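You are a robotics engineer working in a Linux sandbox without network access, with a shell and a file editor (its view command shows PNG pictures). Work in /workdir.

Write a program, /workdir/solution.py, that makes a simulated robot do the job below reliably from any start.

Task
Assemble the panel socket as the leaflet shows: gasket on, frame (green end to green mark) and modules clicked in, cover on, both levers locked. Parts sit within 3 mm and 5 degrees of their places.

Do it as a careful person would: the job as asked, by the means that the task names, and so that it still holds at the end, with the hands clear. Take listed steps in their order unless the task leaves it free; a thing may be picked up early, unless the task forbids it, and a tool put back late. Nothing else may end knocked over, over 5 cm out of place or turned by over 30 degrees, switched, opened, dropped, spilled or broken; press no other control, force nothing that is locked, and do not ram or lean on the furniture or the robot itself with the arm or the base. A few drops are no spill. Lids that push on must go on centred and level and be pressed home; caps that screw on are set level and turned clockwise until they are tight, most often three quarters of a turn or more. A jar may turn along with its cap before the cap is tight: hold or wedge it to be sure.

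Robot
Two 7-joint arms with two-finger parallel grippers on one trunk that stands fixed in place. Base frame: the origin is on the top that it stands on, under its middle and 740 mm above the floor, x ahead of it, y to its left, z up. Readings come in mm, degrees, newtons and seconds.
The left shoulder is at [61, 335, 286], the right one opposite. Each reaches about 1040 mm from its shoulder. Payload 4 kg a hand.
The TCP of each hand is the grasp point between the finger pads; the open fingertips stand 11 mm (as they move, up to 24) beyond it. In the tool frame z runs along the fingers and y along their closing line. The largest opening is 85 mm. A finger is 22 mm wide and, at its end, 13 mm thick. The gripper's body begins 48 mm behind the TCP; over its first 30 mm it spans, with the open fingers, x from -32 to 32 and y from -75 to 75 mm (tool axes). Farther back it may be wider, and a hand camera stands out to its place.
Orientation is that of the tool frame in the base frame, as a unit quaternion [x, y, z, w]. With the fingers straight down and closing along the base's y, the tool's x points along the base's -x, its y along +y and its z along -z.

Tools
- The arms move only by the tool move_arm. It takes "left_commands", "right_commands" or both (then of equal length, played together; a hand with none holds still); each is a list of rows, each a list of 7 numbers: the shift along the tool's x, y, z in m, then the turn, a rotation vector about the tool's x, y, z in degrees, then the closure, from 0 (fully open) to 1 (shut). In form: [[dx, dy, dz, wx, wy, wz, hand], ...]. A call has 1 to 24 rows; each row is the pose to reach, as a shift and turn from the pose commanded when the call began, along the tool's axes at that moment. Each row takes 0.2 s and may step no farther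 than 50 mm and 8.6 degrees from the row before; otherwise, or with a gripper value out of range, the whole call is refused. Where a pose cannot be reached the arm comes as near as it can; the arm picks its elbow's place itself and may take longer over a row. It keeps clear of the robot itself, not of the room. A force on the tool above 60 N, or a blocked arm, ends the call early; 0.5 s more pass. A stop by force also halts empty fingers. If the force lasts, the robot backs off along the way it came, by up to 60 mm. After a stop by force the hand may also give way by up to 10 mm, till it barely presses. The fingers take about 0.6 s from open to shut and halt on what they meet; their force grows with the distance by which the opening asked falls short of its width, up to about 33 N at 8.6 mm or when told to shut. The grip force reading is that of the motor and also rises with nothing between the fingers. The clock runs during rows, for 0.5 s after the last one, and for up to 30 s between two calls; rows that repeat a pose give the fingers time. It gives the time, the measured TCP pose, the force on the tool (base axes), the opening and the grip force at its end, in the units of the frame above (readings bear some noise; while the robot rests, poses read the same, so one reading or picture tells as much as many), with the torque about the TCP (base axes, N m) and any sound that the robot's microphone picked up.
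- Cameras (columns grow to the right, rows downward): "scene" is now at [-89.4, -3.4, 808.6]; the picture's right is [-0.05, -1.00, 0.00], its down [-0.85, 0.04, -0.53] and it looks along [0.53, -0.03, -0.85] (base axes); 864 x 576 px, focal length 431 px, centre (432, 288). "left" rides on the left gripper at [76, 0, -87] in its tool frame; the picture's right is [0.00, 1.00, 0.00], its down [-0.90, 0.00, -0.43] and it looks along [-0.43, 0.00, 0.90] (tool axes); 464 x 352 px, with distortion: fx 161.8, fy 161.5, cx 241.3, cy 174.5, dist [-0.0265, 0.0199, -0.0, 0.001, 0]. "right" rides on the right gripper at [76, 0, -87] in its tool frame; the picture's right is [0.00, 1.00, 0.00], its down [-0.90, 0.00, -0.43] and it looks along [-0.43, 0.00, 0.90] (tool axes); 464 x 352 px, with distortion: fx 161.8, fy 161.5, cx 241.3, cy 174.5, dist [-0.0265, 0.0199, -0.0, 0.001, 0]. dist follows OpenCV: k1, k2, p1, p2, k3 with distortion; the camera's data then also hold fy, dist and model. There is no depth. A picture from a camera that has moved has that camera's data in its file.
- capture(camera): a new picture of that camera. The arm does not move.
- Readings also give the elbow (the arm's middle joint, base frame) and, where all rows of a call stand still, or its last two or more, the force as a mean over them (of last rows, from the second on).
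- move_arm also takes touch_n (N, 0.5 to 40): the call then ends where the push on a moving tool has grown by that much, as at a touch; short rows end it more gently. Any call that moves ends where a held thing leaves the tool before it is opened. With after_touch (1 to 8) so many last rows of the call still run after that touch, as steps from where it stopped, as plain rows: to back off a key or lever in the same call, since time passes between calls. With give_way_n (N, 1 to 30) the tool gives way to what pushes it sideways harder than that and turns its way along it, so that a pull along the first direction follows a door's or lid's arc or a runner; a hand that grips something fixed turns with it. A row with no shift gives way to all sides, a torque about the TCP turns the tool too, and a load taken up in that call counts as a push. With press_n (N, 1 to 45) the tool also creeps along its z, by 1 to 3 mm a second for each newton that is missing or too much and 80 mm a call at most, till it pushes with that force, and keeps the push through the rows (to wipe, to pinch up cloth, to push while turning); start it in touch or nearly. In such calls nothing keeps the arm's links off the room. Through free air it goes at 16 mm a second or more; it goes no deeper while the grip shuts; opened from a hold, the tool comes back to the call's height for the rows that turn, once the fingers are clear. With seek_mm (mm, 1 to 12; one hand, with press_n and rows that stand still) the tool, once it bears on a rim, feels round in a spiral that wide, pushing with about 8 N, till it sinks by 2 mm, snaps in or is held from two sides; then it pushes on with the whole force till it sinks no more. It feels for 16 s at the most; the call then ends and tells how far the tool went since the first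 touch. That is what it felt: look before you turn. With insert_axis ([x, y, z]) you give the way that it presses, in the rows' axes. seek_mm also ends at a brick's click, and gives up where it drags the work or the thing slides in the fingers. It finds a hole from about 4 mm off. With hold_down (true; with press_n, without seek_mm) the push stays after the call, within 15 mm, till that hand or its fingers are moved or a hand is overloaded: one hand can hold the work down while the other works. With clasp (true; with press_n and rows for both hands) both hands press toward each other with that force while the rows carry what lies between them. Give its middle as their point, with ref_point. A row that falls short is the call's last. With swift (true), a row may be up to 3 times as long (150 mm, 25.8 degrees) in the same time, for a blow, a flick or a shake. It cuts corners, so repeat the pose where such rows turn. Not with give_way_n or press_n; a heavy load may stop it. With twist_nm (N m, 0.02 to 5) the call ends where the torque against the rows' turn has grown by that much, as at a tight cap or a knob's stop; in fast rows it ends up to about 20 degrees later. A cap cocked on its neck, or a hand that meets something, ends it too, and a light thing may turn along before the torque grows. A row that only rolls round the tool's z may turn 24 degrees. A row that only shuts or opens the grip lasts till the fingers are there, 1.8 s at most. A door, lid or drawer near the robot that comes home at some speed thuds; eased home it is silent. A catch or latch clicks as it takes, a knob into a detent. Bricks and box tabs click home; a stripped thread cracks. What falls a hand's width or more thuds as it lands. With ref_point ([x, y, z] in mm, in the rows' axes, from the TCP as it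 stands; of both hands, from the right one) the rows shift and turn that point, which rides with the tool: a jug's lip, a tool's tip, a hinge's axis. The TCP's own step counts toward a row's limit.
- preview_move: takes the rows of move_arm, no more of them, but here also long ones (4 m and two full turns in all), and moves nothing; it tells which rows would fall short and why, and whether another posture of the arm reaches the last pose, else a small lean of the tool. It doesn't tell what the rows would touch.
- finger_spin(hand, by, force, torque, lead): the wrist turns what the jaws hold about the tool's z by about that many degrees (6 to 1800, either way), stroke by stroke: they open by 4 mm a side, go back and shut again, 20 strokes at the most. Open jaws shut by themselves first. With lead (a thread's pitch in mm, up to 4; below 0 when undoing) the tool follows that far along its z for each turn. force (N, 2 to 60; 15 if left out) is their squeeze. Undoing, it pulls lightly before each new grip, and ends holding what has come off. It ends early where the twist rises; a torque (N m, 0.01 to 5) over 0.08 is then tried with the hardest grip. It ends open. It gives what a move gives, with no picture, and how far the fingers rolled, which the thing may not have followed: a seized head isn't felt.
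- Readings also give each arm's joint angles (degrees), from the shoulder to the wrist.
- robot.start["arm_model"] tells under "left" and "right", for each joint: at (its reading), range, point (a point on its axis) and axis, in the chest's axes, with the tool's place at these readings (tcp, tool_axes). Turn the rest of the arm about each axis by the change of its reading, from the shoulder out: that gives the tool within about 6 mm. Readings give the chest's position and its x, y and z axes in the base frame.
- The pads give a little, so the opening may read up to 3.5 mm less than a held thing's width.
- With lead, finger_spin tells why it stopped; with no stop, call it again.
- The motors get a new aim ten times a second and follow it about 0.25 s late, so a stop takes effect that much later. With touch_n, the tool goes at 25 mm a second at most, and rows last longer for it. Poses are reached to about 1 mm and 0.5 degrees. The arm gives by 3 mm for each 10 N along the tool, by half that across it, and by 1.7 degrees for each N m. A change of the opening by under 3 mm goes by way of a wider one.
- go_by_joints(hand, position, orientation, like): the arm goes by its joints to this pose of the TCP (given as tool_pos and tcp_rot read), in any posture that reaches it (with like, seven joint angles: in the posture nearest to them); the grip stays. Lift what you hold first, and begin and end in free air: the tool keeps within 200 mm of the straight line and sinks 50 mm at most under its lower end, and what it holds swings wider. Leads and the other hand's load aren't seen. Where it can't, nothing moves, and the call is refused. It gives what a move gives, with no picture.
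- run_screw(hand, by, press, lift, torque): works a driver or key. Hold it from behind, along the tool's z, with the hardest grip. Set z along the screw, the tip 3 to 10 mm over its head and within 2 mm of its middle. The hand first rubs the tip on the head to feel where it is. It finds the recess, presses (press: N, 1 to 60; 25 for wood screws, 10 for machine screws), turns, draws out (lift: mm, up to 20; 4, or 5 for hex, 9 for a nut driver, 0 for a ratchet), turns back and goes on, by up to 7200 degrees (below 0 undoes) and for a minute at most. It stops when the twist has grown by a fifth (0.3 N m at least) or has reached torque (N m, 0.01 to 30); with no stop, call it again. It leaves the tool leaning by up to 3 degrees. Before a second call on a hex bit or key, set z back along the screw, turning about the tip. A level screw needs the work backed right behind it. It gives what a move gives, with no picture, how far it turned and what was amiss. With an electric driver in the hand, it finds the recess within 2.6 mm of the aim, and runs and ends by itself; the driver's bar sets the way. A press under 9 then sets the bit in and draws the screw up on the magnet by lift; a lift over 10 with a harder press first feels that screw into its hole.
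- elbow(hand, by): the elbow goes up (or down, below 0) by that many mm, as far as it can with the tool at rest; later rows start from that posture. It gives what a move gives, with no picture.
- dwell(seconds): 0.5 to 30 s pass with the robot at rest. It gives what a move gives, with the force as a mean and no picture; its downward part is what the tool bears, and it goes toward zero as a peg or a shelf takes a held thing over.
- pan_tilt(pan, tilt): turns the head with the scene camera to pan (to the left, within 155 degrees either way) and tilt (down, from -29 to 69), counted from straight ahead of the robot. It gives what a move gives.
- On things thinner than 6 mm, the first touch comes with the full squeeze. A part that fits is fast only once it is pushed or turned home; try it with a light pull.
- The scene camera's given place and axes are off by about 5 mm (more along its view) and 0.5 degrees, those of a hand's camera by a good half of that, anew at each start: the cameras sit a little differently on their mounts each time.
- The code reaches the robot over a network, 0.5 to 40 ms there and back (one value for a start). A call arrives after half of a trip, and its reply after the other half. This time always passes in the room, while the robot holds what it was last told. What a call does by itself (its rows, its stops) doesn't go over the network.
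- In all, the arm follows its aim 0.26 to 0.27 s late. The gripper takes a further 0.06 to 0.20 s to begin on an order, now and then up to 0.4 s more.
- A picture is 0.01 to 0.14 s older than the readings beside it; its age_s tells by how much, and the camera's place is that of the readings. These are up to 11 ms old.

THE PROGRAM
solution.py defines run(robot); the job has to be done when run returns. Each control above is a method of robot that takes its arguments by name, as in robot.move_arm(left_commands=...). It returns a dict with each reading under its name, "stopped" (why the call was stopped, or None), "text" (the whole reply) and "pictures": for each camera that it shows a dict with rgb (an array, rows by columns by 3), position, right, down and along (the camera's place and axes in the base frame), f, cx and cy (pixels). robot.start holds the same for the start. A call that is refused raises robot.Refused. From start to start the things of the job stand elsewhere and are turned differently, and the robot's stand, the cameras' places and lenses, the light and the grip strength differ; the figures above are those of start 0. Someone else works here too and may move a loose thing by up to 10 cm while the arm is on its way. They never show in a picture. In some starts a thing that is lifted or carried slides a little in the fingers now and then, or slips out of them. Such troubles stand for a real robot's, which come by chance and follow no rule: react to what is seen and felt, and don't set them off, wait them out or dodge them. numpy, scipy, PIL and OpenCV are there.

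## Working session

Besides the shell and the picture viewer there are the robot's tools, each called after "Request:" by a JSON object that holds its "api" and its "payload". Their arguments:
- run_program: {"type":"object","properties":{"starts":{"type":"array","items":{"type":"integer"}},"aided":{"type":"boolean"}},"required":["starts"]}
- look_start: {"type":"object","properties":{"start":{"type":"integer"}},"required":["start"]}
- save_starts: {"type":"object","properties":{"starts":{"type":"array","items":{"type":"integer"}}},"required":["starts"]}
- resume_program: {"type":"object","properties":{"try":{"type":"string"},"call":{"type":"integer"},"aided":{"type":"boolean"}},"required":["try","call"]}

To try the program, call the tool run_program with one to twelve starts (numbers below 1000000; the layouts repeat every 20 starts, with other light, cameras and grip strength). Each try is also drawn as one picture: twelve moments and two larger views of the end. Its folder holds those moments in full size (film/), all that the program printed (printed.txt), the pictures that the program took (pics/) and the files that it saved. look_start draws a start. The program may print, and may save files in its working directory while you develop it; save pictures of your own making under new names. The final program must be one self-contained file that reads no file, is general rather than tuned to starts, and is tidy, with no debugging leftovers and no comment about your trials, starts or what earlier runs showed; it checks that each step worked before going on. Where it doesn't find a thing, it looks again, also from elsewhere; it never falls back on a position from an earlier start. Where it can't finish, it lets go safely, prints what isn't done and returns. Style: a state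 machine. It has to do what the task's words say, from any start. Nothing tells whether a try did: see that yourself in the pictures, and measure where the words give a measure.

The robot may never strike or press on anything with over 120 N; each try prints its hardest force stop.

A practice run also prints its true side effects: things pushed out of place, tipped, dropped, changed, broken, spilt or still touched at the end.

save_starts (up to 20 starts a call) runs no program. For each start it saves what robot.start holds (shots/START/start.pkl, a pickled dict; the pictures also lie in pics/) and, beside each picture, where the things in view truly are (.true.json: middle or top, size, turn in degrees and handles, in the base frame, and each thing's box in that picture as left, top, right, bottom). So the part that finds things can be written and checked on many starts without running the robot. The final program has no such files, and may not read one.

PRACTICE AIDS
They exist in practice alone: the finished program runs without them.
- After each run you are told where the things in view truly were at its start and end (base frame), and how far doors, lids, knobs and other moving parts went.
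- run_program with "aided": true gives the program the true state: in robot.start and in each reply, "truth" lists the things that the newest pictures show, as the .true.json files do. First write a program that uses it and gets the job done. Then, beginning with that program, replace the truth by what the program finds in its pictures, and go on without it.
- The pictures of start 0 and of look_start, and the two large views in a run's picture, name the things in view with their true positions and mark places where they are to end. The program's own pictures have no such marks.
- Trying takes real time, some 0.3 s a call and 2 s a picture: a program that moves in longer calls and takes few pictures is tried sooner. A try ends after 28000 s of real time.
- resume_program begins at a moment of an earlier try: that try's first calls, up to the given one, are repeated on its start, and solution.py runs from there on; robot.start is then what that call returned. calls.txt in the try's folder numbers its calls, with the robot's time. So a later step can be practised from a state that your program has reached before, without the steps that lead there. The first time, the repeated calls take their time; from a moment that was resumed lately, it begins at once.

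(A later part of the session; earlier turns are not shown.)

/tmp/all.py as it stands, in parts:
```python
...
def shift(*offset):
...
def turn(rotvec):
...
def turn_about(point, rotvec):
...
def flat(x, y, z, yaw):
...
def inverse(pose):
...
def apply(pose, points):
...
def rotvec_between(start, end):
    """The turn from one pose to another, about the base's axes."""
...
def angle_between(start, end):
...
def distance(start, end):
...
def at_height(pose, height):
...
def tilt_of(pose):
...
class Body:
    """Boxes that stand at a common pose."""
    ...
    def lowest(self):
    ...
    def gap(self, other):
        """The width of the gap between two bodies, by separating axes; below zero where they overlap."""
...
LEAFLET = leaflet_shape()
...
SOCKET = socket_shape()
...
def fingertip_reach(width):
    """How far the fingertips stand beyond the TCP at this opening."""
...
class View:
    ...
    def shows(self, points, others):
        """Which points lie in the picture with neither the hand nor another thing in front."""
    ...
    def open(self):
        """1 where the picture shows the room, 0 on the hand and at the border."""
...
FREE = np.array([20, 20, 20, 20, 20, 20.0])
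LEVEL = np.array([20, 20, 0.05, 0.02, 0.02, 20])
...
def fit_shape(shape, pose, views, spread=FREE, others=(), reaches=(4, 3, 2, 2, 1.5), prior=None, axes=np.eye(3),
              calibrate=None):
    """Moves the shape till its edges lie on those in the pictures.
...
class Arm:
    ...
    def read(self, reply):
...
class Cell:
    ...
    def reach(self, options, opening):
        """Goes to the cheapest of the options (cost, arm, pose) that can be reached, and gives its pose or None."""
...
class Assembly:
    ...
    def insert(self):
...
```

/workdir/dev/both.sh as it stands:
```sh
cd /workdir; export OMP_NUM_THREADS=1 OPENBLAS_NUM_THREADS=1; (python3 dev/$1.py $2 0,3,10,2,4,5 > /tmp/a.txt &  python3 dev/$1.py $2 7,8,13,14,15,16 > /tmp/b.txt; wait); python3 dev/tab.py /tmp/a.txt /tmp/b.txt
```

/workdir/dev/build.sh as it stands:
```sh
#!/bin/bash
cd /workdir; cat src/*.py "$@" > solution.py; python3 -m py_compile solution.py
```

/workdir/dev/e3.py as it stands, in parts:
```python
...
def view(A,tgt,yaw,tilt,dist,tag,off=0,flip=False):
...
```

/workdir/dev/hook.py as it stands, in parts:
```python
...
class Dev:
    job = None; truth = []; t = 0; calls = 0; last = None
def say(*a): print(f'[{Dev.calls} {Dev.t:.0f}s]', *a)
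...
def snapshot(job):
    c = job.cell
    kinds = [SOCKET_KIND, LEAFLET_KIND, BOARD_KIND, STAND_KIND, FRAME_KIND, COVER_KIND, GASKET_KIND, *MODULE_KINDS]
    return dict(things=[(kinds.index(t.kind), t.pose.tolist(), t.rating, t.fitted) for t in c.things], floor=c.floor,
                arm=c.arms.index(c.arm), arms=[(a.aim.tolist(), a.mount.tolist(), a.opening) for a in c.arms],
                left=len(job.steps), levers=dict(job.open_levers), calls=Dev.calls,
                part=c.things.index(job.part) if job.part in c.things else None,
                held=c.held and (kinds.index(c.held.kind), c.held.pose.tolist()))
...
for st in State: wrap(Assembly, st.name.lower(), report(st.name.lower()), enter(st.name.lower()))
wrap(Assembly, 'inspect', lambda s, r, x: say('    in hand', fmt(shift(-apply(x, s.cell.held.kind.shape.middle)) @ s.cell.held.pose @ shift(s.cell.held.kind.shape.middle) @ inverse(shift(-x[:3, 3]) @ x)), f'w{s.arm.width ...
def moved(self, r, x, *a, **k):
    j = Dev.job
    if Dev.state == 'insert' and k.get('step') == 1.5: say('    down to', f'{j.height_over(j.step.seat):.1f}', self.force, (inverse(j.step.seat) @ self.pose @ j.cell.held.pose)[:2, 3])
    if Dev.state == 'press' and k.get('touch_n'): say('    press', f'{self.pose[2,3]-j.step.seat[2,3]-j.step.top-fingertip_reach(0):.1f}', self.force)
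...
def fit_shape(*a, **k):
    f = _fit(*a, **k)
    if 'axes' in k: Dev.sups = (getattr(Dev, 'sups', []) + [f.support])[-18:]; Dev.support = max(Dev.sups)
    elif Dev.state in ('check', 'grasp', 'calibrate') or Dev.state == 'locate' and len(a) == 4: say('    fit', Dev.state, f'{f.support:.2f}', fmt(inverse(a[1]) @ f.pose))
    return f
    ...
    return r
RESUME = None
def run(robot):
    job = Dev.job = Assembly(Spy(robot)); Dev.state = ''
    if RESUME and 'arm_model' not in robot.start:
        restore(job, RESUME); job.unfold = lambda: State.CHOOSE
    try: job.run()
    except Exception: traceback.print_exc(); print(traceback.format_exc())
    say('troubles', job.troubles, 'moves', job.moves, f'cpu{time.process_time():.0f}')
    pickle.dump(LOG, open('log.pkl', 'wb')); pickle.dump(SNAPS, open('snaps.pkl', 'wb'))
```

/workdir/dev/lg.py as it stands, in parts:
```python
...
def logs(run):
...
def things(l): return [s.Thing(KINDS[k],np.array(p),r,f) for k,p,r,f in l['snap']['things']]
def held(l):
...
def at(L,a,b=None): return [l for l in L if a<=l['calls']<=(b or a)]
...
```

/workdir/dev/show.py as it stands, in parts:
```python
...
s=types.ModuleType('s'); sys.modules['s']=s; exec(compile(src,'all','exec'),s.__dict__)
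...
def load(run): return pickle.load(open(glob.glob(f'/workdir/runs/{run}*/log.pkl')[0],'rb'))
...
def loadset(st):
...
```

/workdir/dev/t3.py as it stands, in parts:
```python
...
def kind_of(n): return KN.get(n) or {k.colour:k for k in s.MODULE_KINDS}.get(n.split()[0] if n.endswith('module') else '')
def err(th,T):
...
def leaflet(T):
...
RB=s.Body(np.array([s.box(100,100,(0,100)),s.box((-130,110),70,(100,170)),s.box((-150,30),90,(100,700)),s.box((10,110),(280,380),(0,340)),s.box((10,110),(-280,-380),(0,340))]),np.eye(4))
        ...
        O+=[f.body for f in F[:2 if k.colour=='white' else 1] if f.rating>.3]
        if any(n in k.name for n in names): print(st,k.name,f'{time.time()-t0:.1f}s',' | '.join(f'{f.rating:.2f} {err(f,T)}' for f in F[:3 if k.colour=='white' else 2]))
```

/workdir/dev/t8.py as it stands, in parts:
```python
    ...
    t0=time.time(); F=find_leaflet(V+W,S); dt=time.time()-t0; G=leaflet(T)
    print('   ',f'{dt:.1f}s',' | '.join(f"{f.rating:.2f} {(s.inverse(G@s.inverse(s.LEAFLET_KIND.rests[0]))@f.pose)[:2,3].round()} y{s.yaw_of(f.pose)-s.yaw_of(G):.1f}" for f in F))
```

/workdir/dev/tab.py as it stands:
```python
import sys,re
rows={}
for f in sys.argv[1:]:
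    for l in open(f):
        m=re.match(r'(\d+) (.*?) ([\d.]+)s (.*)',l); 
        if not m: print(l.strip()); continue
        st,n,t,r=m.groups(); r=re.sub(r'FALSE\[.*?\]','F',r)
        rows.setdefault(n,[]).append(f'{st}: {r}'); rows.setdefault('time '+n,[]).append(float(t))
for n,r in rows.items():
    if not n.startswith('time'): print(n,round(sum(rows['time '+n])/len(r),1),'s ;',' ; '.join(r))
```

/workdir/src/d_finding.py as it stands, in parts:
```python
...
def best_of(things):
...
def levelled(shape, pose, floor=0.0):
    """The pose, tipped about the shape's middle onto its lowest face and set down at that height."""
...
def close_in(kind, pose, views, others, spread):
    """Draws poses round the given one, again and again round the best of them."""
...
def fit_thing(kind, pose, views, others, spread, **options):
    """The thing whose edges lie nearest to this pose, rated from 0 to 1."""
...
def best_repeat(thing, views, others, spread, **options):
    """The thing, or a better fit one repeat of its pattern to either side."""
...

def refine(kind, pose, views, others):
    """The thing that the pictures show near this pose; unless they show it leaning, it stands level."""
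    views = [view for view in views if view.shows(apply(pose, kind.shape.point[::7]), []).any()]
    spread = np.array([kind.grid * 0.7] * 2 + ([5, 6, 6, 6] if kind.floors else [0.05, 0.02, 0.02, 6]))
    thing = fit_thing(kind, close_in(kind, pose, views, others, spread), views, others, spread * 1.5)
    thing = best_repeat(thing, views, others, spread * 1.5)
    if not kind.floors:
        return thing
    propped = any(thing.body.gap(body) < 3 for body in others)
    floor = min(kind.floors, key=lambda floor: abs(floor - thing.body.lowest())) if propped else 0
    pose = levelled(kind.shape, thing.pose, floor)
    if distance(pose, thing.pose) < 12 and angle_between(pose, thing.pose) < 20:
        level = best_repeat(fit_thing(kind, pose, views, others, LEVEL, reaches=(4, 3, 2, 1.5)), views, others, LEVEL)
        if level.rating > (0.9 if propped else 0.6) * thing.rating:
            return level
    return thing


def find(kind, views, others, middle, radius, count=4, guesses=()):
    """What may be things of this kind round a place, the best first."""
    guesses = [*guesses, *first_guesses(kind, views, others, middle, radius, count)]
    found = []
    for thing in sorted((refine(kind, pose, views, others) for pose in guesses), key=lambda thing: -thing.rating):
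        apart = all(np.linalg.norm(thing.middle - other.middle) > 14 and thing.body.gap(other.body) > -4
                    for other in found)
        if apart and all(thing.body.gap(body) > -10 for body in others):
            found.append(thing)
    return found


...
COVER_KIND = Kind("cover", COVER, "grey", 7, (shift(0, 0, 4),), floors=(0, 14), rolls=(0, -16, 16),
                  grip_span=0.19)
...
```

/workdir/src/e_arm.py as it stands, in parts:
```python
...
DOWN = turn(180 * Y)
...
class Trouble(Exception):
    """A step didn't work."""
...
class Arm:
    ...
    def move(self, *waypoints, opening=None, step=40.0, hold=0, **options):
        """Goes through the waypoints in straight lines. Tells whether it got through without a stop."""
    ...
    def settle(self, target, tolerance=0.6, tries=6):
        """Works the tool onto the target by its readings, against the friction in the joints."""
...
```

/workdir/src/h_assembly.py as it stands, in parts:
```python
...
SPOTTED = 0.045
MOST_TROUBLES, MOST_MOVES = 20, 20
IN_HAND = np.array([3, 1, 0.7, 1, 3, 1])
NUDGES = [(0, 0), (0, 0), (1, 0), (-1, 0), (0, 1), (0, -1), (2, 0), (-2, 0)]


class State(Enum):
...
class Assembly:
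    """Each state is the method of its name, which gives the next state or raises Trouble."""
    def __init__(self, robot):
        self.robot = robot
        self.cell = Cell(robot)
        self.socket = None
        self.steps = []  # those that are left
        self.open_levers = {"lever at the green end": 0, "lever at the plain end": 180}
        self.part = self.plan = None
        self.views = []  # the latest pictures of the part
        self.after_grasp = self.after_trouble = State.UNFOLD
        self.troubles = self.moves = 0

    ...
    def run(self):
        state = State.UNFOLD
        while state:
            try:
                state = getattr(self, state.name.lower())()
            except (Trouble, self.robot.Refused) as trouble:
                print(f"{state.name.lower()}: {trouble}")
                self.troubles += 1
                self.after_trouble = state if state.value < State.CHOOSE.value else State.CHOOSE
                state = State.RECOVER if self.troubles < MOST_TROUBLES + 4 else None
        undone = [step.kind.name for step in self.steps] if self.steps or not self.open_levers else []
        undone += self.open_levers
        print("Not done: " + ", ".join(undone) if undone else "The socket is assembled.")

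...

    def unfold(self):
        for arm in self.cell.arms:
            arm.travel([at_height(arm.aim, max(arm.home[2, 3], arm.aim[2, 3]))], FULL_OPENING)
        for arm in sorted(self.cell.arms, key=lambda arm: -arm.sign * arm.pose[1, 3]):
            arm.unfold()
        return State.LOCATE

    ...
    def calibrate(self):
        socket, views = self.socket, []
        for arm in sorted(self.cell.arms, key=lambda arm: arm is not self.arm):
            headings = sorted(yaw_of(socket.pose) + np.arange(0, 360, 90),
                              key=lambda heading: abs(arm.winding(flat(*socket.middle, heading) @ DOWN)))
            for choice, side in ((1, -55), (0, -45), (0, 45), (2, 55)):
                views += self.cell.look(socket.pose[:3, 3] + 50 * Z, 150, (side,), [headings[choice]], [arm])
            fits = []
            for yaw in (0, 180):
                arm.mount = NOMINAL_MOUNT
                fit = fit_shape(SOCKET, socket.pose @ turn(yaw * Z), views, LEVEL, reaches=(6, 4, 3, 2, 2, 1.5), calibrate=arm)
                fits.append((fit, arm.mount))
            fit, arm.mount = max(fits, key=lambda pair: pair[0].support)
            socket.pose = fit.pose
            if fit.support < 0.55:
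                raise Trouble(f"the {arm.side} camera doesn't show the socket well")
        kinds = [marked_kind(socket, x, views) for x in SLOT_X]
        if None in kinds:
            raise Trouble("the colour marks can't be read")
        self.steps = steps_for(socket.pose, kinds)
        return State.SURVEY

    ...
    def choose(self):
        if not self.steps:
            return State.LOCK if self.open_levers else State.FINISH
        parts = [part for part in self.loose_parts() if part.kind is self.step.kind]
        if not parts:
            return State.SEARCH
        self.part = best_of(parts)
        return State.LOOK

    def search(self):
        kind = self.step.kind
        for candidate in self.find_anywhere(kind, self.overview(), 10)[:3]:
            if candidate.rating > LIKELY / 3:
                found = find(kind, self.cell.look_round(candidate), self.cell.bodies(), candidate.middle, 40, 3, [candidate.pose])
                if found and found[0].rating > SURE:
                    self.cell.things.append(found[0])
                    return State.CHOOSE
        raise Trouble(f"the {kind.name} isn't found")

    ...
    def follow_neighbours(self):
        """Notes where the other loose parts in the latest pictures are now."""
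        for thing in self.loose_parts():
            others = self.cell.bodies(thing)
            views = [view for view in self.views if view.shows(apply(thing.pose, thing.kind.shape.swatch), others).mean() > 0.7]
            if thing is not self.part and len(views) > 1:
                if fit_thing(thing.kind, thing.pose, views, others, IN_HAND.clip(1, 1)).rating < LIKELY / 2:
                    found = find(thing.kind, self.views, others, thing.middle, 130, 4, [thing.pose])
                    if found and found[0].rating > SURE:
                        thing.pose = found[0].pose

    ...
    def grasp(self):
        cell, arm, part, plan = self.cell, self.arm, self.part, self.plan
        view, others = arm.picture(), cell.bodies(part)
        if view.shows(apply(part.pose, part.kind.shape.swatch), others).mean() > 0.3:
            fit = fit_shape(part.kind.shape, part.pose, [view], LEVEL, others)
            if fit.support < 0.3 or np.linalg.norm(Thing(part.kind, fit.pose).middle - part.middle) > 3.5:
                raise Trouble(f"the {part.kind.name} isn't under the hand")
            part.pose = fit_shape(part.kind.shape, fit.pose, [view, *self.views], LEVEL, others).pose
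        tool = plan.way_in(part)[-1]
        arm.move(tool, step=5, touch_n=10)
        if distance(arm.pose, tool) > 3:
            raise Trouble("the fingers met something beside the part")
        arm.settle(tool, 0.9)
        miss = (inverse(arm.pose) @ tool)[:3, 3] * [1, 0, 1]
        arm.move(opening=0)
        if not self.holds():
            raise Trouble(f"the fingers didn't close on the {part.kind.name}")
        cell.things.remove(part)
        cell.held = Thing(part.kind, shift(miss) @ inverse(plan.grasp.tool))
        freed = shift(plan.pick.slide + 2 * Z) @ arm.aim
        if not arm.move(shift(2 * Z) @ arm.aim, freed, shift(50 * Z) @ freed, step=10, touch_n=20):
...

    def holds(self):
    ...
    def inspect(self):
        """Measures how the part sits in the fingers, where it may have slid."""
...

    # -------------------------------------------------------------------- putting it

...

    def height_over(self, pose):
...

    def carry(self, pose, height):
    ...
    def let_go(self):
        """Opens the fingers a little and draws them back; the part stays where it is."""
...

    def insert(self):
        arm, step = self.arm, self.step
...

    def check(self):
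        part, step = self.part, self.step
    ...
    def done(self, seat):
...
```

View /workdir/dev/v.png

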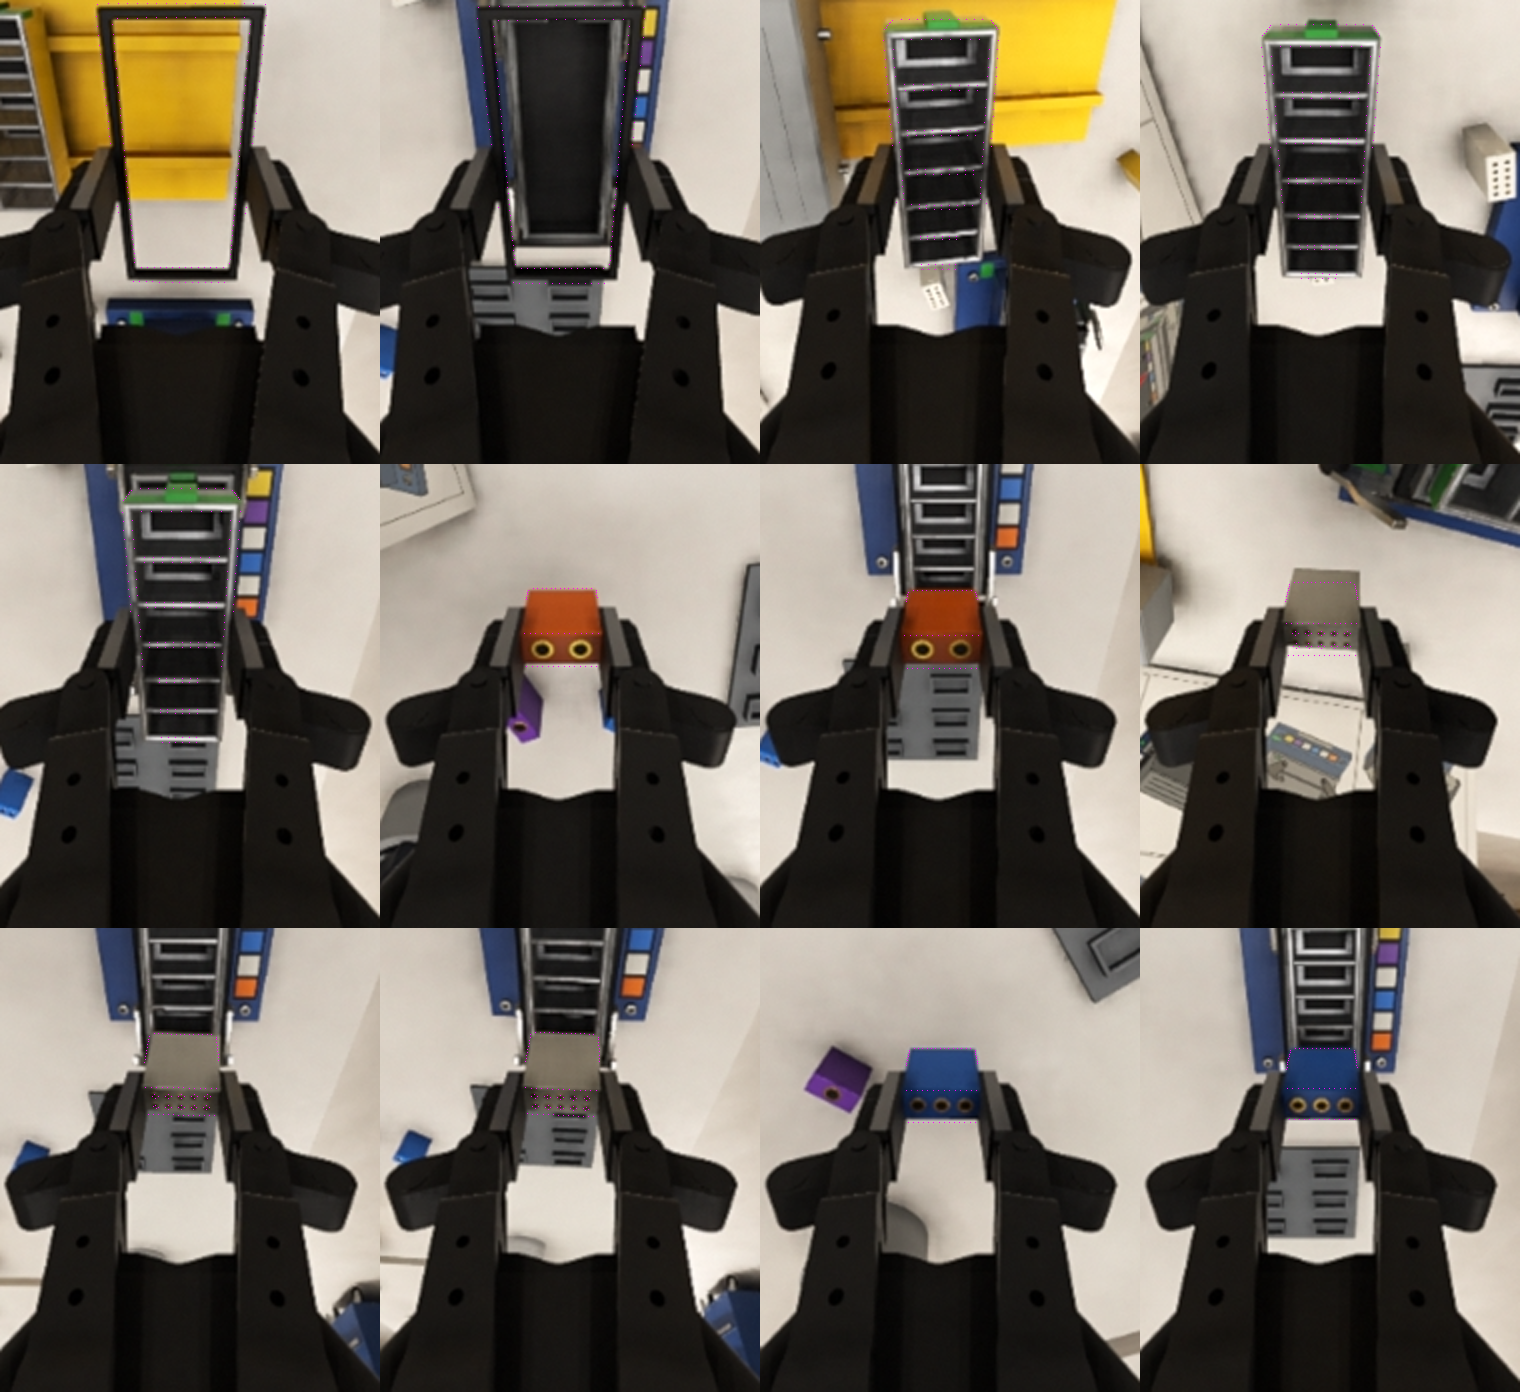

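```bash
cd /workdir; python3 - <<'E'
import re
p='src/d_finding.py'; t=open(p).read()
a=t.index('def refine('); b=t.index('def find(kind')
t=t[:a]+'''def refine(kind, pose, views, others):
    """The thing that the pictures show near this pose; unless they show it leaning, it stands level."""
    views = [view for view in views if view.shows(apply(pose, kind.shape.point[::7]), []).any()]

    def best_near(start, spread):
        thing = fit_thing(kind, close_in(kind, start, views, others, spread), views, others, spread * 1.5)
        return best_repeat(thing, views, others, spread * 1.5)

    level_spread = np.array([kind.grid * 0.7] * 2 + [0.03, 0.02, 0.02, 6])
    if not kind.floors:
        return best_near(pose, level_spread)
    free = best_near(pose, np.maximum(level_spread, [0, 0, 5, 6, 6, 0]))
    propped = any(free.body.gap(body) < 3 for body in others)
    floor = min(kind.floors, key=lambda floor: abs(floor - free.body.lowest())) if propped else 0
    pose = levelled(kind.shape, free.pose, floor)
    if distance(pose, free.pose) > 12 or angle_between(pose, free.pose) > 22:
        return free
    level = best_of([fit_thing(kind, pose, views, others, LEVEL), best_near(pose, level_spread)])
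    DBG.append((free, level, propped))
    return level if level.rating > (0.85 if propped else 0.6) * free.rating else free

DBG = []

'''+t[b:]
open(p,'w').write(t)
E
cat > dev/t5.py <<'E'
import sys,time; sys.path.insert(0,'dev')
from t3 import *
names=sys.argv[1].split(',')
for st in list(map(int,sys.argv[2].split(','))):
    L,S,T=loadset(st)
    N=[l for l in L if l['tag']=='near']
    def body(t):
        k=kind_of(t['name']); return s.Body(k.shape.solids,s.flat(*t['centre'],t['yaw'])@s.shift(-k.shape.middle))
    for t in T:
        k=kind_of(t['name']); V=[l['view'] for l in N if l['about']['centre']==t['centre']]
        if not V or not any(n in k.name for n in names): continue
        O=[RB,s.Body(s.SOCKET.solids,S),s.Body(s.LEAFLET.solids,leaflet(T))]+[body(u) for u in T if u is not t and kind_of(u['name']) and u['tilt']<12]
        s.DBG.clear()
        t0=time.time(); F=s.find(k,V,O,np.array(t['centre']),25,3); dt=time.time()-t0
        x=''
        for f,l,p in s.DBG:
            if F and (F[0] is f or F[0] is l): x=f" [T{t['tilt']} f{f.rating:.2f}@{s.tilt_of(f.pose):.0f} l{l.rating:.2f}{' P' if p else ''}]"
        print(st,k.name,f'{dt:.1f}s',' | '.join(f'{f.rating:.2f} {err(f,T)}' for f in F[:1])+x)
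E
time bash dev/both.sh t5 frame,cover,gasket,module
```

```text
gasket 0.9 s ; 0: 0.93 d0.7,z-2,y-0,t2 ; 3: 0.85 d0.4,z-1,y1,t0 [T0 f0.89@2 l0.85 P] ; 10: 0.86 d0.9,z-1,y0,t0 [T0 f0.94@1 l0.86 P] ; 2: 0.87 d0.3,z-1,y-0,t0 [T0 f0.95@1 l0.87 P] ; 4: 0.80 d1.0,z-1,y-0,t0 [T0 f0.85@1 l0.80 P] ; 5: 0.89 d0.4,z-1,y0,t0 [T0 f0.93@1 l0.89 P] ; 7: 0.84 d0.4,z-1,y0,t0 [T0 f0.94@1 l0.84 P] ; 8: 0.84 d0.5,z-1,y-0,t0 [T0 f0.92@0 l0.84 P] ; 13: 0.88 d0.3,z-1,y0,t0 [T0 f0.94@0 l0.88 P] ; 14: 0.84 d0.6,z-1,y-0,t0 [T0 f0.88@1 l0.84 P] ; 15: 0.85 d0.5,z-1,y0,t0 [T0 f0.91@0 l0.85 P] ; 16: 0.85 d0.4,z-1,y-0,t0 [T0 f0.88@1 l0.85 P]
cover 2.0 s ; 0: 0.90 d1.1,z-1,y0,t-0 [T9 f0.90@9 l0.29] ; 3: 0.66 d0.5,z-4,y0,t-5 [T5 f0.76@3 l0.66 P] ; 10: 0.81 d0.5,z-2,y-0,t0 [T0 f0.84@1 l0.81 P] ; 2: 0.89 d0.3,z-1,y0,t1 [T9 f0.89@10 l0.43 P] ; 4: 0.71 d2.1,z-1,y0,t0 [T6 f0.71@6 l0.39 P] ; 5: 0.93 d0.2,z-1,y0,t1 [T9 f0.93@10 l0.23 P] ; 7: 0.70 d1.2,z-2,y0,t4 ; 8: 0.92 d0.5,z-1,y0,t-0 [T17 f0.92@17 l0.16 P] ; 13: 0.90 d0.7,z-1,y0,t0 [T19 f0.90@19 l0.27 P] ; 14: 0.83 d0.6,z-1,y-0,t-0 ; 15: 0.79 d1.0,z-4,y1,t-3 [T11 f0.79@8 l0.46 P] ; 16: 0.89 d0.1,z-1,y0,t0 [T16 f0.89@16 l0.25 P]
frame 3.3 s ; 0: 0.81 d1.5,z0,y0,t0 [T0 f0.65@5 l0.81] ; 3: 0.68 d1.5,z-3,y-0,t1 [T8 f0.68@9 l0.57 P] ; 10: 0.79 d1.0,z-1,y-0,t-2 [T4 f0.79@2 l0.66 P] ; 2: 0.82 d1.4,z0,y-0,t0 [T0 f0.83@1 l0.82] ; 4: 0.55 d2.7,z0,y-0,t0 [T0 f0.56@11 l0.55] ; 5: 0.80 d1.0,z-0,y1,t0 [T0 f0.66@7 l0.80] ; 7: 0.77 d1.7,z-0,y-0,t0 [T0 f0.79@1 l0.77 P] ; 8: 0.77 d2.1,z-1,y-0,t1 ; 13: 0.74 d1.4,z-1,y-1,t1 [T19 f0.74@20 l0.36 P] ; 14: 0.72 d1.4,z-0,y-0,t1 ; 15: 0.81 d1.5,z-1,y0,t-1 [T6 f0.81@5 l0.66 P] ; 16: 0.83 d1.3,z-1,y0,t-0 [T11 f0.83@11 l0.51 P]
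orange module 1.2 s ; 0: 0.84 d0.6,z-0,y-0,t0 [T0 f0.86@1 l0.84] ; 3: 0.84 d0.5,z-0,y-1,t0 [T0 f0.85@0 l0.84] ; 10: 0.89 d0.9,z-0,y-1,t0 [T0 f0.90@0 l0.89] ; 2: 0.85 d0.4,z-0,y1,t0 [T0 f0.87@0 l0.85] ; 4: 0.89 d1.3,z-0,y1,t0 [T0 f0.90@1 l0.89] ; 5: 0.83 d0.3,z-0,y1,t0 [T0 f0.85@1 l0.83] ; 7: 0.86 d0.5,z-0,y1,t0 [T0 f0.89@1 l0.86] ; 8: 0.84 d0.2,z-0,y-0,t0 [T0 f0.84@0 l0.84] ; 13: 0.81 d0.2,z-0,y-0,t0 [T0 f0.82@1 l0.81] ; 14: 0.85 d0.3,z-0,y1,t0 [T0 f0.85@1 l0.85] ; 15: 0.80 d0.7,z0,y1,t0 [T0 f0.80@1 l0.80] ; 16: 0.78 d0.7,z-0,y1,t0 [T0 f0.89@1 l0.78]
white module 2.0 s ; 0: 0.79 d0.9,z-0,y-1,t0 [T0 f0.75@7 l0.79] ; 0: 0.26 d10.2,z-8,y-33,t74 [T0 f0.26@106 l0.15 P] ; 3: 0.70 d0.1,z0,y-24,t-0 [T90 f0.74@99 l0.70] ; 3: 0.78 d0.7,z-0,y1,t0 [T0 f0.67@9 l0.78] ; 10: 0.67 d0.5,z0,y0,t0 [T0 f0.68@0 l0.67] ; 10: 0.79 d0.5,z0,y1,t0 [T0 f0.70@9 l0.79] ; 2: 0.82 d0.5,z-0,y0,t0 [T0 f0.80@1 l0.82] ; 2: 0.84 d0.6,z0,y1,t0 [T0 f0.70@10 l0.84] ; 4: 0.81 d0.7,z-0,y0,t0 [T0 f0.83@1 l0.81] ; 4: 0.78 d0.3,z0,y-0,t0 [T0 f0.80@1 l0.78] ; 5: 0.74 d0.6,z-0,y0,t0 [T0 f0.70@9 l0.74] ; 5: 0.76 d0.3,z-0,y0,t0 [T0 f0.70@7 l0.76] ; 7: 0.81 d0.8,z-0,y-1,t0 [T0 f0.85@2 l0.81] ; 7: 0.78 d0.5,z-0,y-1,t0 [T0 f0.73@8 l0.78] ; 8: 0.77 d0.5,z-0,y-0,t0 [T0 f0.75@2 l0.77] ; 8: 0.77 d0.2,z-0,y-0,t0 [T0 f0.82@0 l0.77] ; 13: 0.79 d0.2,z-0,y-0,t0 [T0 f0.82@0 l0.79] ; 13: 0.75 d0.6,z-0,y-1,t0 [T0 f0.65@11 l0.75] ; 14: 0.80 d0.8,z0,y1,t0 [T0 f0.80@1 l0.80] ; 14: 0.78 d0.3,z0,y1,t0 [T0 f0.65@9 l0.78] ; 15: 0.79 d0.7,z-0,y-0,t0 [T0 f0.69@11 l0.79] ; 15: 0.73 d0.5,z-0,y1,t0 [T0 f0.64@12 l0.73] ; 16: 0.74 d0.4,z-0,y2,t0 [T0 f0.85@1 l0.74] ; 16: 0.77 d0.5,z-0,y0,t0 [T0 f0.73@10 l0.77]
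blue module 1.0 s ; 0: 0.70 d0.9,z-0,y0,t0 [T0 f0.73@1 l0.70] ; 3: 0.58 d0.5,z-0,y-1,t0 [T0 f0.60@1 l0.58] ; 10: 0.51 d0.5,z0,y-1,t0 [T0 f0.51@0 l0.51] ; 2: 0.69 d0.4,z-0,y1,t0 [T0 f0.73@1 l0.69] ; 4: 0.63 d1.1,z-0,y-0,t0 [T0 f0.66@1 l0.63] ; 5: 0.66 d0.4,z-0,y-0,t0 [T0 f0.65@1 l0.66] ; 7: 0.57 d0.4,z-0,y1,t0 [T0 f0.58@6 l0.57 P] ; 8: 0.66 d0.0,z-0,y-0,t0 [T0 f0.69@1 l0.66] ; 13: 0.67 d0.3,z-0,y1,t0 [T0 f0.68@1 l0.67] ; 14: 0.70 d0.2,z-0,y2,t0 [T0 f0.70@0 l0.70] ; 15: 0.86 d0.5,z0,y73,t-0 [T90 f0.86@89 l0.86 P] ; 16: 0.72 d0.2,z0,y-1,t0 [T0 f0.72@1 l0.72]
purple module 1.4 s ; 0: 0.55 d0.5,z-0,y-2,t0 [T0 f0.57@1 l0.55] ; 3: 0.50 d0.2,z-0,y0,t0 [T0 f0.61@1 l0.50] ; 10: 0.62 d0.4,z-1,y-1,t1 [T14 f0.62@15 l0.45 P] ; 2: 0.57 d0.8,z-0,y-0,t0 [T0 f0.58@0 l0.57] ; 4: 0.51 d0.9,z-0,y2,t0 [T0 f0.56@1 l0.51] ; 5: 0.53 d0.2,z-0,y-3,t0 [T0 f0.53@1 l0.53] ; 7: 0.55 d0.4,z-0,y-2,t0 [T0 f0.61@1 l0.55] ; 8: 0.54 d0.1,z-0,y0,t0 [T0 f0.64@1 l0.54] ; 13: 0.53 d0.5,z-0,y-1,t0 [T0 f0.59@1 l0.53] ; 14: 0.52 d0.4,z-0,y-0,t0 [T0 f0.53@0 l0.52] ; 15: 0.50 d0.1,z-0,y1,t0 [T0 f0.50@1 l0.50] ; 16: 0.49 d0.2,z-0,y2,t0 [T0 f0.52@0 l0.49]
yellow module 1.2 s ; 0: 0.81 d0.4,z0,y0,t0 [T0 f0.84@1 l0.81] ; 3: 0.82 d0.6,z-0,y0,t0 [T0 f0.83@1 l0.82] ; 10: 0.84 d0.9,z0,y1,t0 [T0 f0.85@0 l0.84] ; 2: 0.88 d0.2,z-0,y0,t0 [T0 f0.90@0 l0.88] ; 4: 0.83 d0.7,z-0,y1,t0 [T0 f0.85@1 l0.83] ; 5: 0.79 d0.7,z0,y-2,t0 [T0 f0.85@1 l0.79] ; 7: 0.79 d0.4,z-0,y1,t0 [T0 f0.84@1 l0.79] ; 8: 0.81 d0.5,z-0,y-0,t0 [T0 f0.86@1 l0.81] ; 13: 0.88 d0.4,z-0,y0,t0 [T0 f0.89@0 l0.88] ; 14: 0.86 d0.3,z-0,y1,t0 [T0 f0.86@0 l0.86] ; 15: 0.78 d0.2,z-0,y1,t0 [T0 f0.82@0 l0.78] ; 16: 0.80 d0.3,z-0,y1,t0 [T0 f0.84@1 l0.80]
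real	1m36.753s
user	2m58.454s
sys	0m2.397s
```

```bash
cd /workdir; cat > dev/u2.py <<'E'
import sys; sys.path.insert(0,'/workdir/dev')
from lg import *
import itertools
L=logs('018')
IN=np.array([2,0.7,0.5,0.7,2,0.7])
for l in L:
    if l['snap']['held'] and l['calls'] in (100,105,142,233,237,273,278,309,337,366,370):
        h=held(l); v=l['view']; out=[]
        H=s.inverse(v.tool)@h.pose
        if l['calls']==370: H=np.array(at(L,366)[0]['snap']['held'][1])
        tips=s.fingertip_reach(l['width'])*s.Z
        base=None
        for sl,sag,ti in [(0,0,0),(2,0,0),(-2,0,0),(5,0,0),(0,-2,0),(0,-4,0),(0,-7,0),(0,0,5),(0,0,-5),(0,0,12),(0,0,-12)]:
            P=v.tool@s.shift(sl,0,sag)@s.turn_about(tips,ti*s.Y)@H
            f=s.fit_shape(h.kind.shape,P,[v],IN,axes=v.tool[:3,:3])
            G=s.inverse(v.tool)@f.pose
            if base is None: base=G; d=s.apply(G,h.kind.shape.middle)-s.apply(H,h.kind.shape.middle); r=s.rotvec_between(H,G)
            else: d=s.apply(G,h.kind.shape.middle)-s.apply(base,h.kind.shape.middle); r=s.rotvec_between(base,G)
            out.append(f'{f.support:.2f}({d[0]:.1f},{d[2]:.1f},{r[1]:.0f})')
        print(l['calls'],h.kind.name[:4],' '.join(out))
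E
python3 dev/u2.py
```

```text
100 gask 0.84(-0.8,0.4,-0) 0.76(2.8,-0.1,-0) 0.84(-0.0,0.0,0) 0.76(2.8,-0.1,-0) 0.60(0.4,-1.5,1) 0.48(1.1,-4.0,3) 0.53(0.7,-7.5,-3) 0.82(0.0,-0.1,0) 0.85(-0.0,0.1,-0) 0.52(-3.5,-0.6,5) 0.48(-0.6,-0.4,-11)
105 gask 0.84(-0.0,0.5,1) 0.78(2.7,-0.4,-1) 0.84(-0.0,0.0,0) 0.68(5.0,-0.6,-2) 0.60(0.5,-1.7,1) 0.56(0.2,-4.1,-3) 0.48(1.0,-7.3,-2) 0.83(-0.0,-0.0,0) 0.83(0.0,0.0,-0) 0.25(-0.2,-0.2,13) 0.48(-0.3,-0.6,-14)
142 fram 0.62(0.9,0.2,1) 0.62(0.1,-0.1,0) 0.62(-0.1,0.0,-0) 0.57(0.6,-0.3,0) 0.57(1.3,-1.8,1) 0.42(-0.1,-3.9,-4) 0.30(0.2,-7.0,-4) 0.62(0.3,-0.2,1) 0.56(-0.6,-0.1,-2) 0.33(-0.9,-0.2,10) 0.41(-3.0,-0.2,-10)
233 fram 0.85(-0.2,0.3,0) 0.84(0.1,-0.1,0) 0.85(-0.1,0.1,-0) 0.37(3.8,-0.6,-3) 0.72(1.6,-1.9,1) 0.57(2.8,-3.6,2) 0.31(0.9,-7.0,-4) 0.84(0.1,-0.0,0) 0.84(-0.1,0.0,-0) 0.33(1.0,0.2,13) 0.30(0.8,-0.5,-11)
237 fram 0.80(0.1,0.0,0) 0.80(0.0,-0.0,0) 0.80(-0.1,0.0,-0) 0.32(4.7,-0.1,-1) 0.76(1.5,-1.9,1) 0.74(2.8,-3.6,2) 0.37(1.2,-6.8,-3) 0.79(0.0,-0.0,0) 0.79(-0.1,-0.0,-0) 0.39(1.1,0.4,13) 0.37(0.5,-0.3,-8)
273 oran 0.83(-0.9,-0.0,-0) 0.83(0.1,-0.1,-0) 0.84(-0.1,0.1,-0) 0.21(4.6,-0.0,0) 0.88(1.2,-1.9,-1) 0.58(1.6,-4.0,2) 0.53(3.1,-6.9,2) 0.70(0.1,0.1,1) 0.73(1.2,0.1,-5) 0.54(-1.4,-0.0,9) 0.44(0.5,-0.1,-10)
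278 oran 0.60(0.3,-0.0,0) 0.54(0.6,0.0,-2) 0.67(-0.3,0.1,1) 0.41(4.3,0.0,-1) 0.56(0.6,-2.0,1) 0.65(1.5,-4.0,2) 0.47(2.7,-6.9,2) 0.70(-1.3,-0.0,6) 0.69(1.0,-0.0,-5) 0.62(-1.7,0.2,10) 0.36(-0.4,-0.2,-12)
309 whit 0.46(-0.0,0.0,0) 0.45(0.4,-0.1,0) 0.45(-0.4,0.1,-0) 0.30(6.0,-0.0,1) 0.42(1.0,-1.9,-1) 0.28(-1.4,-4.1,1) 0.29(0.0,-7.0,0) 0.44(1.6,0.0,5) 0.42(-1.3,-0.1,-4) 0.54(4.0,-0.1,12) 0.26(-1.6,-0.2,-12)
337 whit 0.77(0.1,0.0,-0) 0.77(0.1,-0.1,0) 0.77(-0.1,0.1,-0) 0.43(4.9,-0.0,0) 0.77(1.0,-1.9,-1) 0.44(-0.4,-4.1,3) 0.49(2.0,-7.0,3) 0.67(1.3,-0.3,4) 0.72(-0.4,0.2,-1) 0.55(-0.8,-1.0,11) 0.33(-1.3,0.7,-11)
366 blue 0.73(0.2,0.1,-1) 0.72(0.1,-0.1,-0) 0.73(-0.1,0.1,0) 0.71(0.3,-0.2,-0) 0.63(1.1,-2.0,-0) 0.46(0.8,-4.1,4) 0.32(0.8,-7.1,3) 0.47(1.1,0.1,4) 0.73(0.5,-0.1,-3) 0.60(-1.9,-0.2,11) 0.46(-0.9,-0.4,-10)
370 blue 0.60(0.2,0.1,-0) 0.42(1.6,-0.1,1) 0.60(-0.2,0.1,0) 0.48(4.3,-0.1,-1) 0.64(0.9,-2.0,-0) 0.39(0.9,-4.0,3) 0.41(2.3,-7.0,2) 0.69(2.3,0.0,6) 0.70(0.7,-0.1,-4) 0.58(1.1,-0.2,13) 0.42(-1.1,-0.3,-12)
```

```bash
cd /workdir; python3 - <<'E'
def sub(p,a,b,new):
    t=open(p).read(); i=t.index(a); j=t.index(b,i); open(p,'w').write(t[:i]+new+t[j:])
def rep(p,a,b):
    t=open(p).read(); assert t.count(a)==1,(a,t.count(a)); open(p,'w').write(t.replace(a,b))
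sub('src/d_finding.py','    level = best_of([fit_thing(kind, pose, views, others, LEVEL)','def find(kind','''    level = best_of([fit_thing(kind, pose, views, others, LEVEL), best_near(pose, level_spread)])
    if propped:
        free = best_of([free, fit_thing(kind, level.pose, views, others, FREE / 3)])
    leans = angle_between(free.pose, levelled(kind.shape, free.pose)) > 2.5 or distance(free.pose, level.pose) > 5
    return free if leans and level.rating < (0.88 if propped else 0.6) * free.rating else level


''')
rep('src/e_arm.py','''    def unfold(self):''','''    def seek(self, force):
        """Presses straight down, feeling round for a way in."""
        self.move(press_n=force, seek_mm=4, insert_axis=(-self.aim[2, :3]).tolist())
        self.aim = self.pose

    def unfold(self):''')
H='src/h_assembly.py'
rep(H,'''IN_HAND = np.array([3, 1, 0.7, 1, 3, 1])
NUDGES = [(0, 0), (0, 0), (1, 0), (-1, 0), (0, 1), (0, -1), (2, 0), (-2, 0)]
''','''IN_HAND = np.array([2, 0.7, 0.5, 0.7, 2, 0.7])
''')
rep(H,'MOST_TROUBLES, MOST_MOVES = 20, 20','MOST_TROUBLES, MOST_MOVES, MOST_SEARCHES = 20, 20, 4')
rep(H,'self.troubles = self.moves = 0','self.troubles = self.moves = self.searches = 0')
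rep(H,'''        undone = [step.kind.name for step in self.steps] if self.steps or not self.open_levers else []
        undone += self.open_levers
''','''        undone = ["all parts"] if self.steps is None else [step.kind.name for step in self.steps]
        undone += self.open_levers
''')
rep(H,'self.steps = []  # those','self.steps = None  # those')
rep(H,'''        if not parts:
            return State.SEARCH
''','''        if not parts:
            return State.SEARCH if self.searches < MOST_SEARCHES else State.FINISH
''')
rep(H,'''        kind = self.step.kind
        for candidate''','''        kind = self.step.kind
        self.searches += 1
        for candidate''')
rep(H,'''                    self.cell.things.append(found[0])
''','''                    self.cell.things.append(found[0])
                    self.searches = 0
''')
rep(H,'IN_HAND.clip(1, 1)','FREE / 20')
rep(H,'''            part.pose = fit_shape(part.kind.shape, fit.pose, [view, *self.views], LEVEL, others).pose
''','''            leans = angle_between(part.pose, levelled(part.kind.shape, part.pose)) > 1
            part.pose = fit_shape(part.kind.shape, fit.pose, [view, *self.views], FREE / 8 if leans else LEVEL, others).pose
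''')
sub(H,'        fits = []\n        for slide, sag','    # -------------------------------------------------------------------- putting it','''
        def fit_from(slide, sag, tilt):
            pose = view.tool @ shift(slide, 0, sag) @ turn_about(tips, tilt * Y) @ held.pose
            return fit_shape(held.kind.shape, pose, [view], IN_HAND, axes=view.tool[:3, :3])

        fit = fit_from(0, 0, 0)
        if fit.support < 0.5:
            slid = max(itertools.starmap(fit_from, itertools.product((0, -4, 4), (0, 3, 6), (0, -8, 8))),
                       key=lambda fit: fit.support)
            fit = slid if slid.support > fit.support + 0.2 else fit
        if fit.support > 0.35:
            held.pose = inverse(view.tool) @ fit.pose

''')
sub(H,'    def insert(self):','    def check(self):','''    def lower(self, seat, height):
        """Lowers the held part to that height over its seat, or till it bears on something."""
        for _ in range(4):
            rest = self.height_over(seat) - height
            if rest < 0.8 or self.arm.force[2] > 6:
                return
            if not self.arm.move(shift(0, 0, -max(rest, 1.5)) @ self.arm.aim, step=1.5, hold=2, touch_n=10):
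                return

    def insert(self):
        arm, step = self.arm, self.step
        seat = shift(0, 0, -step.release) @ self.plan.goal
        self.carry(seat, step.clear)
        arm.heard_snap = False
        for _ in range(2):
            self.inspect()
            if arm.move(self.tool_for(seat, step.clear), self.tool_for(seat, step.entry + 3), step=5, touch_n=10):
                arm.settle(self.tool_for(seat, step.entry + 2.5))
                self.lower(seat, step.release)
            if self.height_over(seat) > step.release + 2.5:
                arm.seek(12)
            if self.holds() and self.height_over(seat) < step.release + 2.5:
                self.let_go()
                return State.PRESS if step.top else State.CHECK
            arm.move(shift(0, 0, step.clear - self.height_over(seat)) @ arm.aim, step=10)
        raise Trouble(f"the {step.kind.name} doesn't go in")

    def press(self):
        """With shut fingers. A part that stands higher than it would in its guide is not pushed."""
        cell, step = self.cell, self.step
        clicked = self.arm.heard_snap
        level = step.seat[2, 3] + step.top + fingertip_reach(0)
        over = cell.reach([(0, arm, at_height(step.seat, level + step.entry + 9) @ turn(yaw * Z) @ DOWN)
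                           for arm in cell.arms for yaw in range(0, 360, 90)], 0)
        if over is None:
            raise Trouble(f"the {step.kind.name} can't be reached to be pressed")
        arm = self.arm
        arm.heard_snap, home = clicked, False
        arm.settle(over, 1)
        if arm.move(shift(0, 0, level + step.entry - 6 - arm.pose[2, 3]) @ arm.aim, step=2.5, hold=2, touch_n=4):
            for depth in (6, 10, 13):
                arm.move(at_height(arm.aim, level - depth), step=2.5, hold=2, touch_n=25)
                home = arm.pose[2, 3] < level + 1.5 and arm.force[2] > 5
                if arm.force[2] > 25 or home and (arm.heard_snap or step.kind is COVER_KIND):
                    break
        arm.move(at_height(arm.aim, over[2, 3]))
        if not home:
            raise Trouble(f"the {step.kind.name} doesn't go home")
        return self.done(step.seat) if step.kind.is_module and arm.heard_snap else State.CHECK

''')
K='dev/hook.py'
rep(K,"if 'axes' in k: Dev.sups = (getattr(Dev, 'sups', []) + [f.support])[-18:]; Dev.support = max(Dev.sups)","if 'axes' in k: Dev.sups.append(f.support)")
rep(K,"sup{Dev.support:.2f}'","sup{Dev.sups[0]:.2f}/{max(Dev.sups):.2f}'")
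rep(K,"lambda s: s.cell.held.pose.copy())","lambda s: (Dev.sups.clear(), s.cell.held.pose.copy())[1])")
rep(K,"job = None; truth","sups = []; job = None; truth")
rep(K,"    if Dev.state == 'insert' and k.get('step') == 1.5: say('    down to',","    if Dev.state == 'insert' and 'seek_mm' in k: say('    seek', Dev.last['text'][:300])\n    if Dev.state == 'insert' and (k.get('step') == 1.5 or 'seek_mm' in k): say('    down to',")
rep(K,"left=len(job.steps)","left=len(job.steps or [])")
E
cat > dev/res.py <<'E'
import sys,pickle,glob
S=pickle.load(open(glob.glob(f'/workdir/runs/{sys.argv[1]}*/snaps.pkl')[0],'rb'))
d=[x for x in S if x['calls']==int(sys.argv[2])][0]
import numpy as np
def clean(o):
    if isinstance(o,dict): return {k:clean(v) for k,v in o.items()}
    if isinstance(o,(list,tuple)): return [clean(v) for v in o]
    if isinstance(o,np.generic): return o.item()
    return o
open('/workdir/dev/resume.py','w').write('RESUME = '+repr(clean(d))+'\n')
E
python3 dev/res.py 018 122
cat > dev/off.py <<'E'
_tf = Assembly.tool_for
OFFS = {9: (0, 0), 8: (2.5, 1.5), 7: (2.5, 0), 6: (-1.5, 2.5), 5: (0, 0), 4: (3, -2), 3: (0, 0), 2: (0, 0), 1: (2.5, 2)}
def tool_for(self, pose, height=0.0):
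    o = OFFS[len(self.steps)] if Dev.state == 'insert' else (0, 0)
    return shift(*o, 0) @ _tf(self, pose, height)
Assembly.tool_for = tool_for
E
bash dev/build.sh dev/hook.py dev/resume.py dev/off.py; grep -n "^122\|^121\|^123" runs/018_start1/calls.txt | cut -c1-150
```

```text
121:121 194.7 s dwell
122:122 194.8 s capture
123:123 195.4 s preview_move
```

Request:
{"api": "resume_program", "payload": {"try": "018_start1", "call": 122, "aided": true}}

```text
start 1: the program ran to its end; ended at 516 s after 241 calls; force stops 0; side effects: none; picture: runs/019_start1/film.png
truly, at the start (base frame, mm): gasket middle [711.0, 214.0, 17.0], turned 45.0 degrees; socket cover middle [590.0, 334.0, 35.0], turned 45.0 degrees; module frame middle [651.0, 275.0, 25.0], turned 45.0 degrees; orange power module middle [279.0, 73.0, 17.0], turned -141.0 degrees; white signal module middle [524.0, 143.0, 17.0], turned -31.0 degrees; blue air module middle [222.0, -27.0, 17.0], turned 8.0 degrees; white signal module middle [405.0, 162.0, 17.0], turned 147.0 degrees; purple data module middle [179.0, 30.0, 17.0], turned 155.0 degrees; yellow brake module middle [694.0, 89.0, 17.0], turned -8.0 degrees; leaflet middle [335.0, 354.0, 133.0], turned 51.0 degrees; left locking lever middle [478.0, -17.0, 52.0], turned to 45.0 degrees (shut 0.0, open 45.0); module stand middle [343.0, -110.0, 6.0], turned 45.0 degrees; right locking lever middle [582.0, 87.0, 52.0], turned to 45.0 degrees (shut 0.0, open 45.0); ribbed parts board middle [650.0, 274.0, 7.0], turned 45.0 degrees
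truly, at the end (base frame, mm): gasket middle [531.0, 35.0, 65.0], turned 45.0 degrees; socket cover middle [590.0, 334.0, 35.0], turned 45.0 degrees; module frame middle [651.0, 275.0, 25.0], turned 45.0 degrees; orange power module middle [279.0, 73.0, 17.0], turned -141.0 degrees; white signal module middle [524.0, 143.0, 17.0], turned -31.0 degrees; blue air module middle [222.0, -27.0, 17.0], turned 8.0 degrees; white signal module middle [405.0, 162.0, 17.0], turned 147.0 degrees; purple data module middle [179.0, 30.0, 17.0], turned 155.0 degrees; yellow brake module middle [694.0, 89.0, 17.0], turned -8.0 degrees
truly, parts that move: left locking lever turns from 0 (shut) to 45 (open) degrees: 45 at the start, 45 to 45 on the way, 45 at the end; right locking lever turns from 0 (shut) to 45 (open) degrees: 45 at the start, 45 to 45 on the way, 45 at the end
[17 226s]     fit locate 0.71 [-0. -0.  0.] r[0. 0. 0.]
[17 226s] located [528.4  34.1   0. ] r[-0.  -0.  45.1] [0.39, 0.56]
[34 247s]     fit calibrate 0.88 [ 2.3  0.  -0. ] r[-0.  0. -0.]
[34 247s]     fit calibrate 0.65 [-2.3 -0.  -0. ] r[ 0. -0. -0.]
[55 277s]     fit calibrate 0.81 [ 0.1 -0.1 -0. ] r[-0.   0.  -0.1]
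[55 277s]     fit calibrate 0.63 [-0.1  0.1  0. ] r[ 0.  -0.  -0.1]
[55 277s] socket [530.2  35.6   0. ] r[-0.  -0.  44.9] ['[ 1.4  0.8 -0.2] r[ 0.3 -0.5  0. ]', '[ 2.   2.  -6.3] r[ 0.1 -0.3  0.5]'] gfowbwpyc
[85 314s] survey soc0.39[0 0] lea0.56[ 92 418] boa0.41[253  83] sta0.66[-236   30] fra0.64[253  82] cov0.73[252 169] ora0.76[-151  204] yel0.59[153 -79] blu0.54[-263  174] pur0.54[-252  244] whi0.71[72 80] whi0.68[  1 178]
[85 314s] CHOOSE gasket cpu47
search: the gasket isn't found
[123 382s]    recover -> CHOOSE 
[123 382s] CHOOSE gasket cpu52
search: the gasket isn't found
[151 414s]    recover -> CHOOSE 
[151 414s] CHOOSE gasket cpu56
search: the gasket isn't found
[191 457s]    recover -> CHOOSE 
[191 457s] CHOOSE gasket cpu61
search: the gasket isn't found
[237 506s]    recover -> CHOOSE 
[237 506s] CHOOSE gasket cpu68
Not done: gasket, frame, orange module, white module, blue module, white module, purple module, yellow module, cover, lever at the green end, lever at the plain end
[241 516s] troubles 4 moves 0 cpu68
```

```bash
cd /workdir; sed -i "s/if RESUME and 'arm_model' not in robot.start:/if RESUME:/" dev/hook.py; bash dev/build.sh dev/hook.py dev/resume.py dev/off.py
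```

```text
(no output)
```

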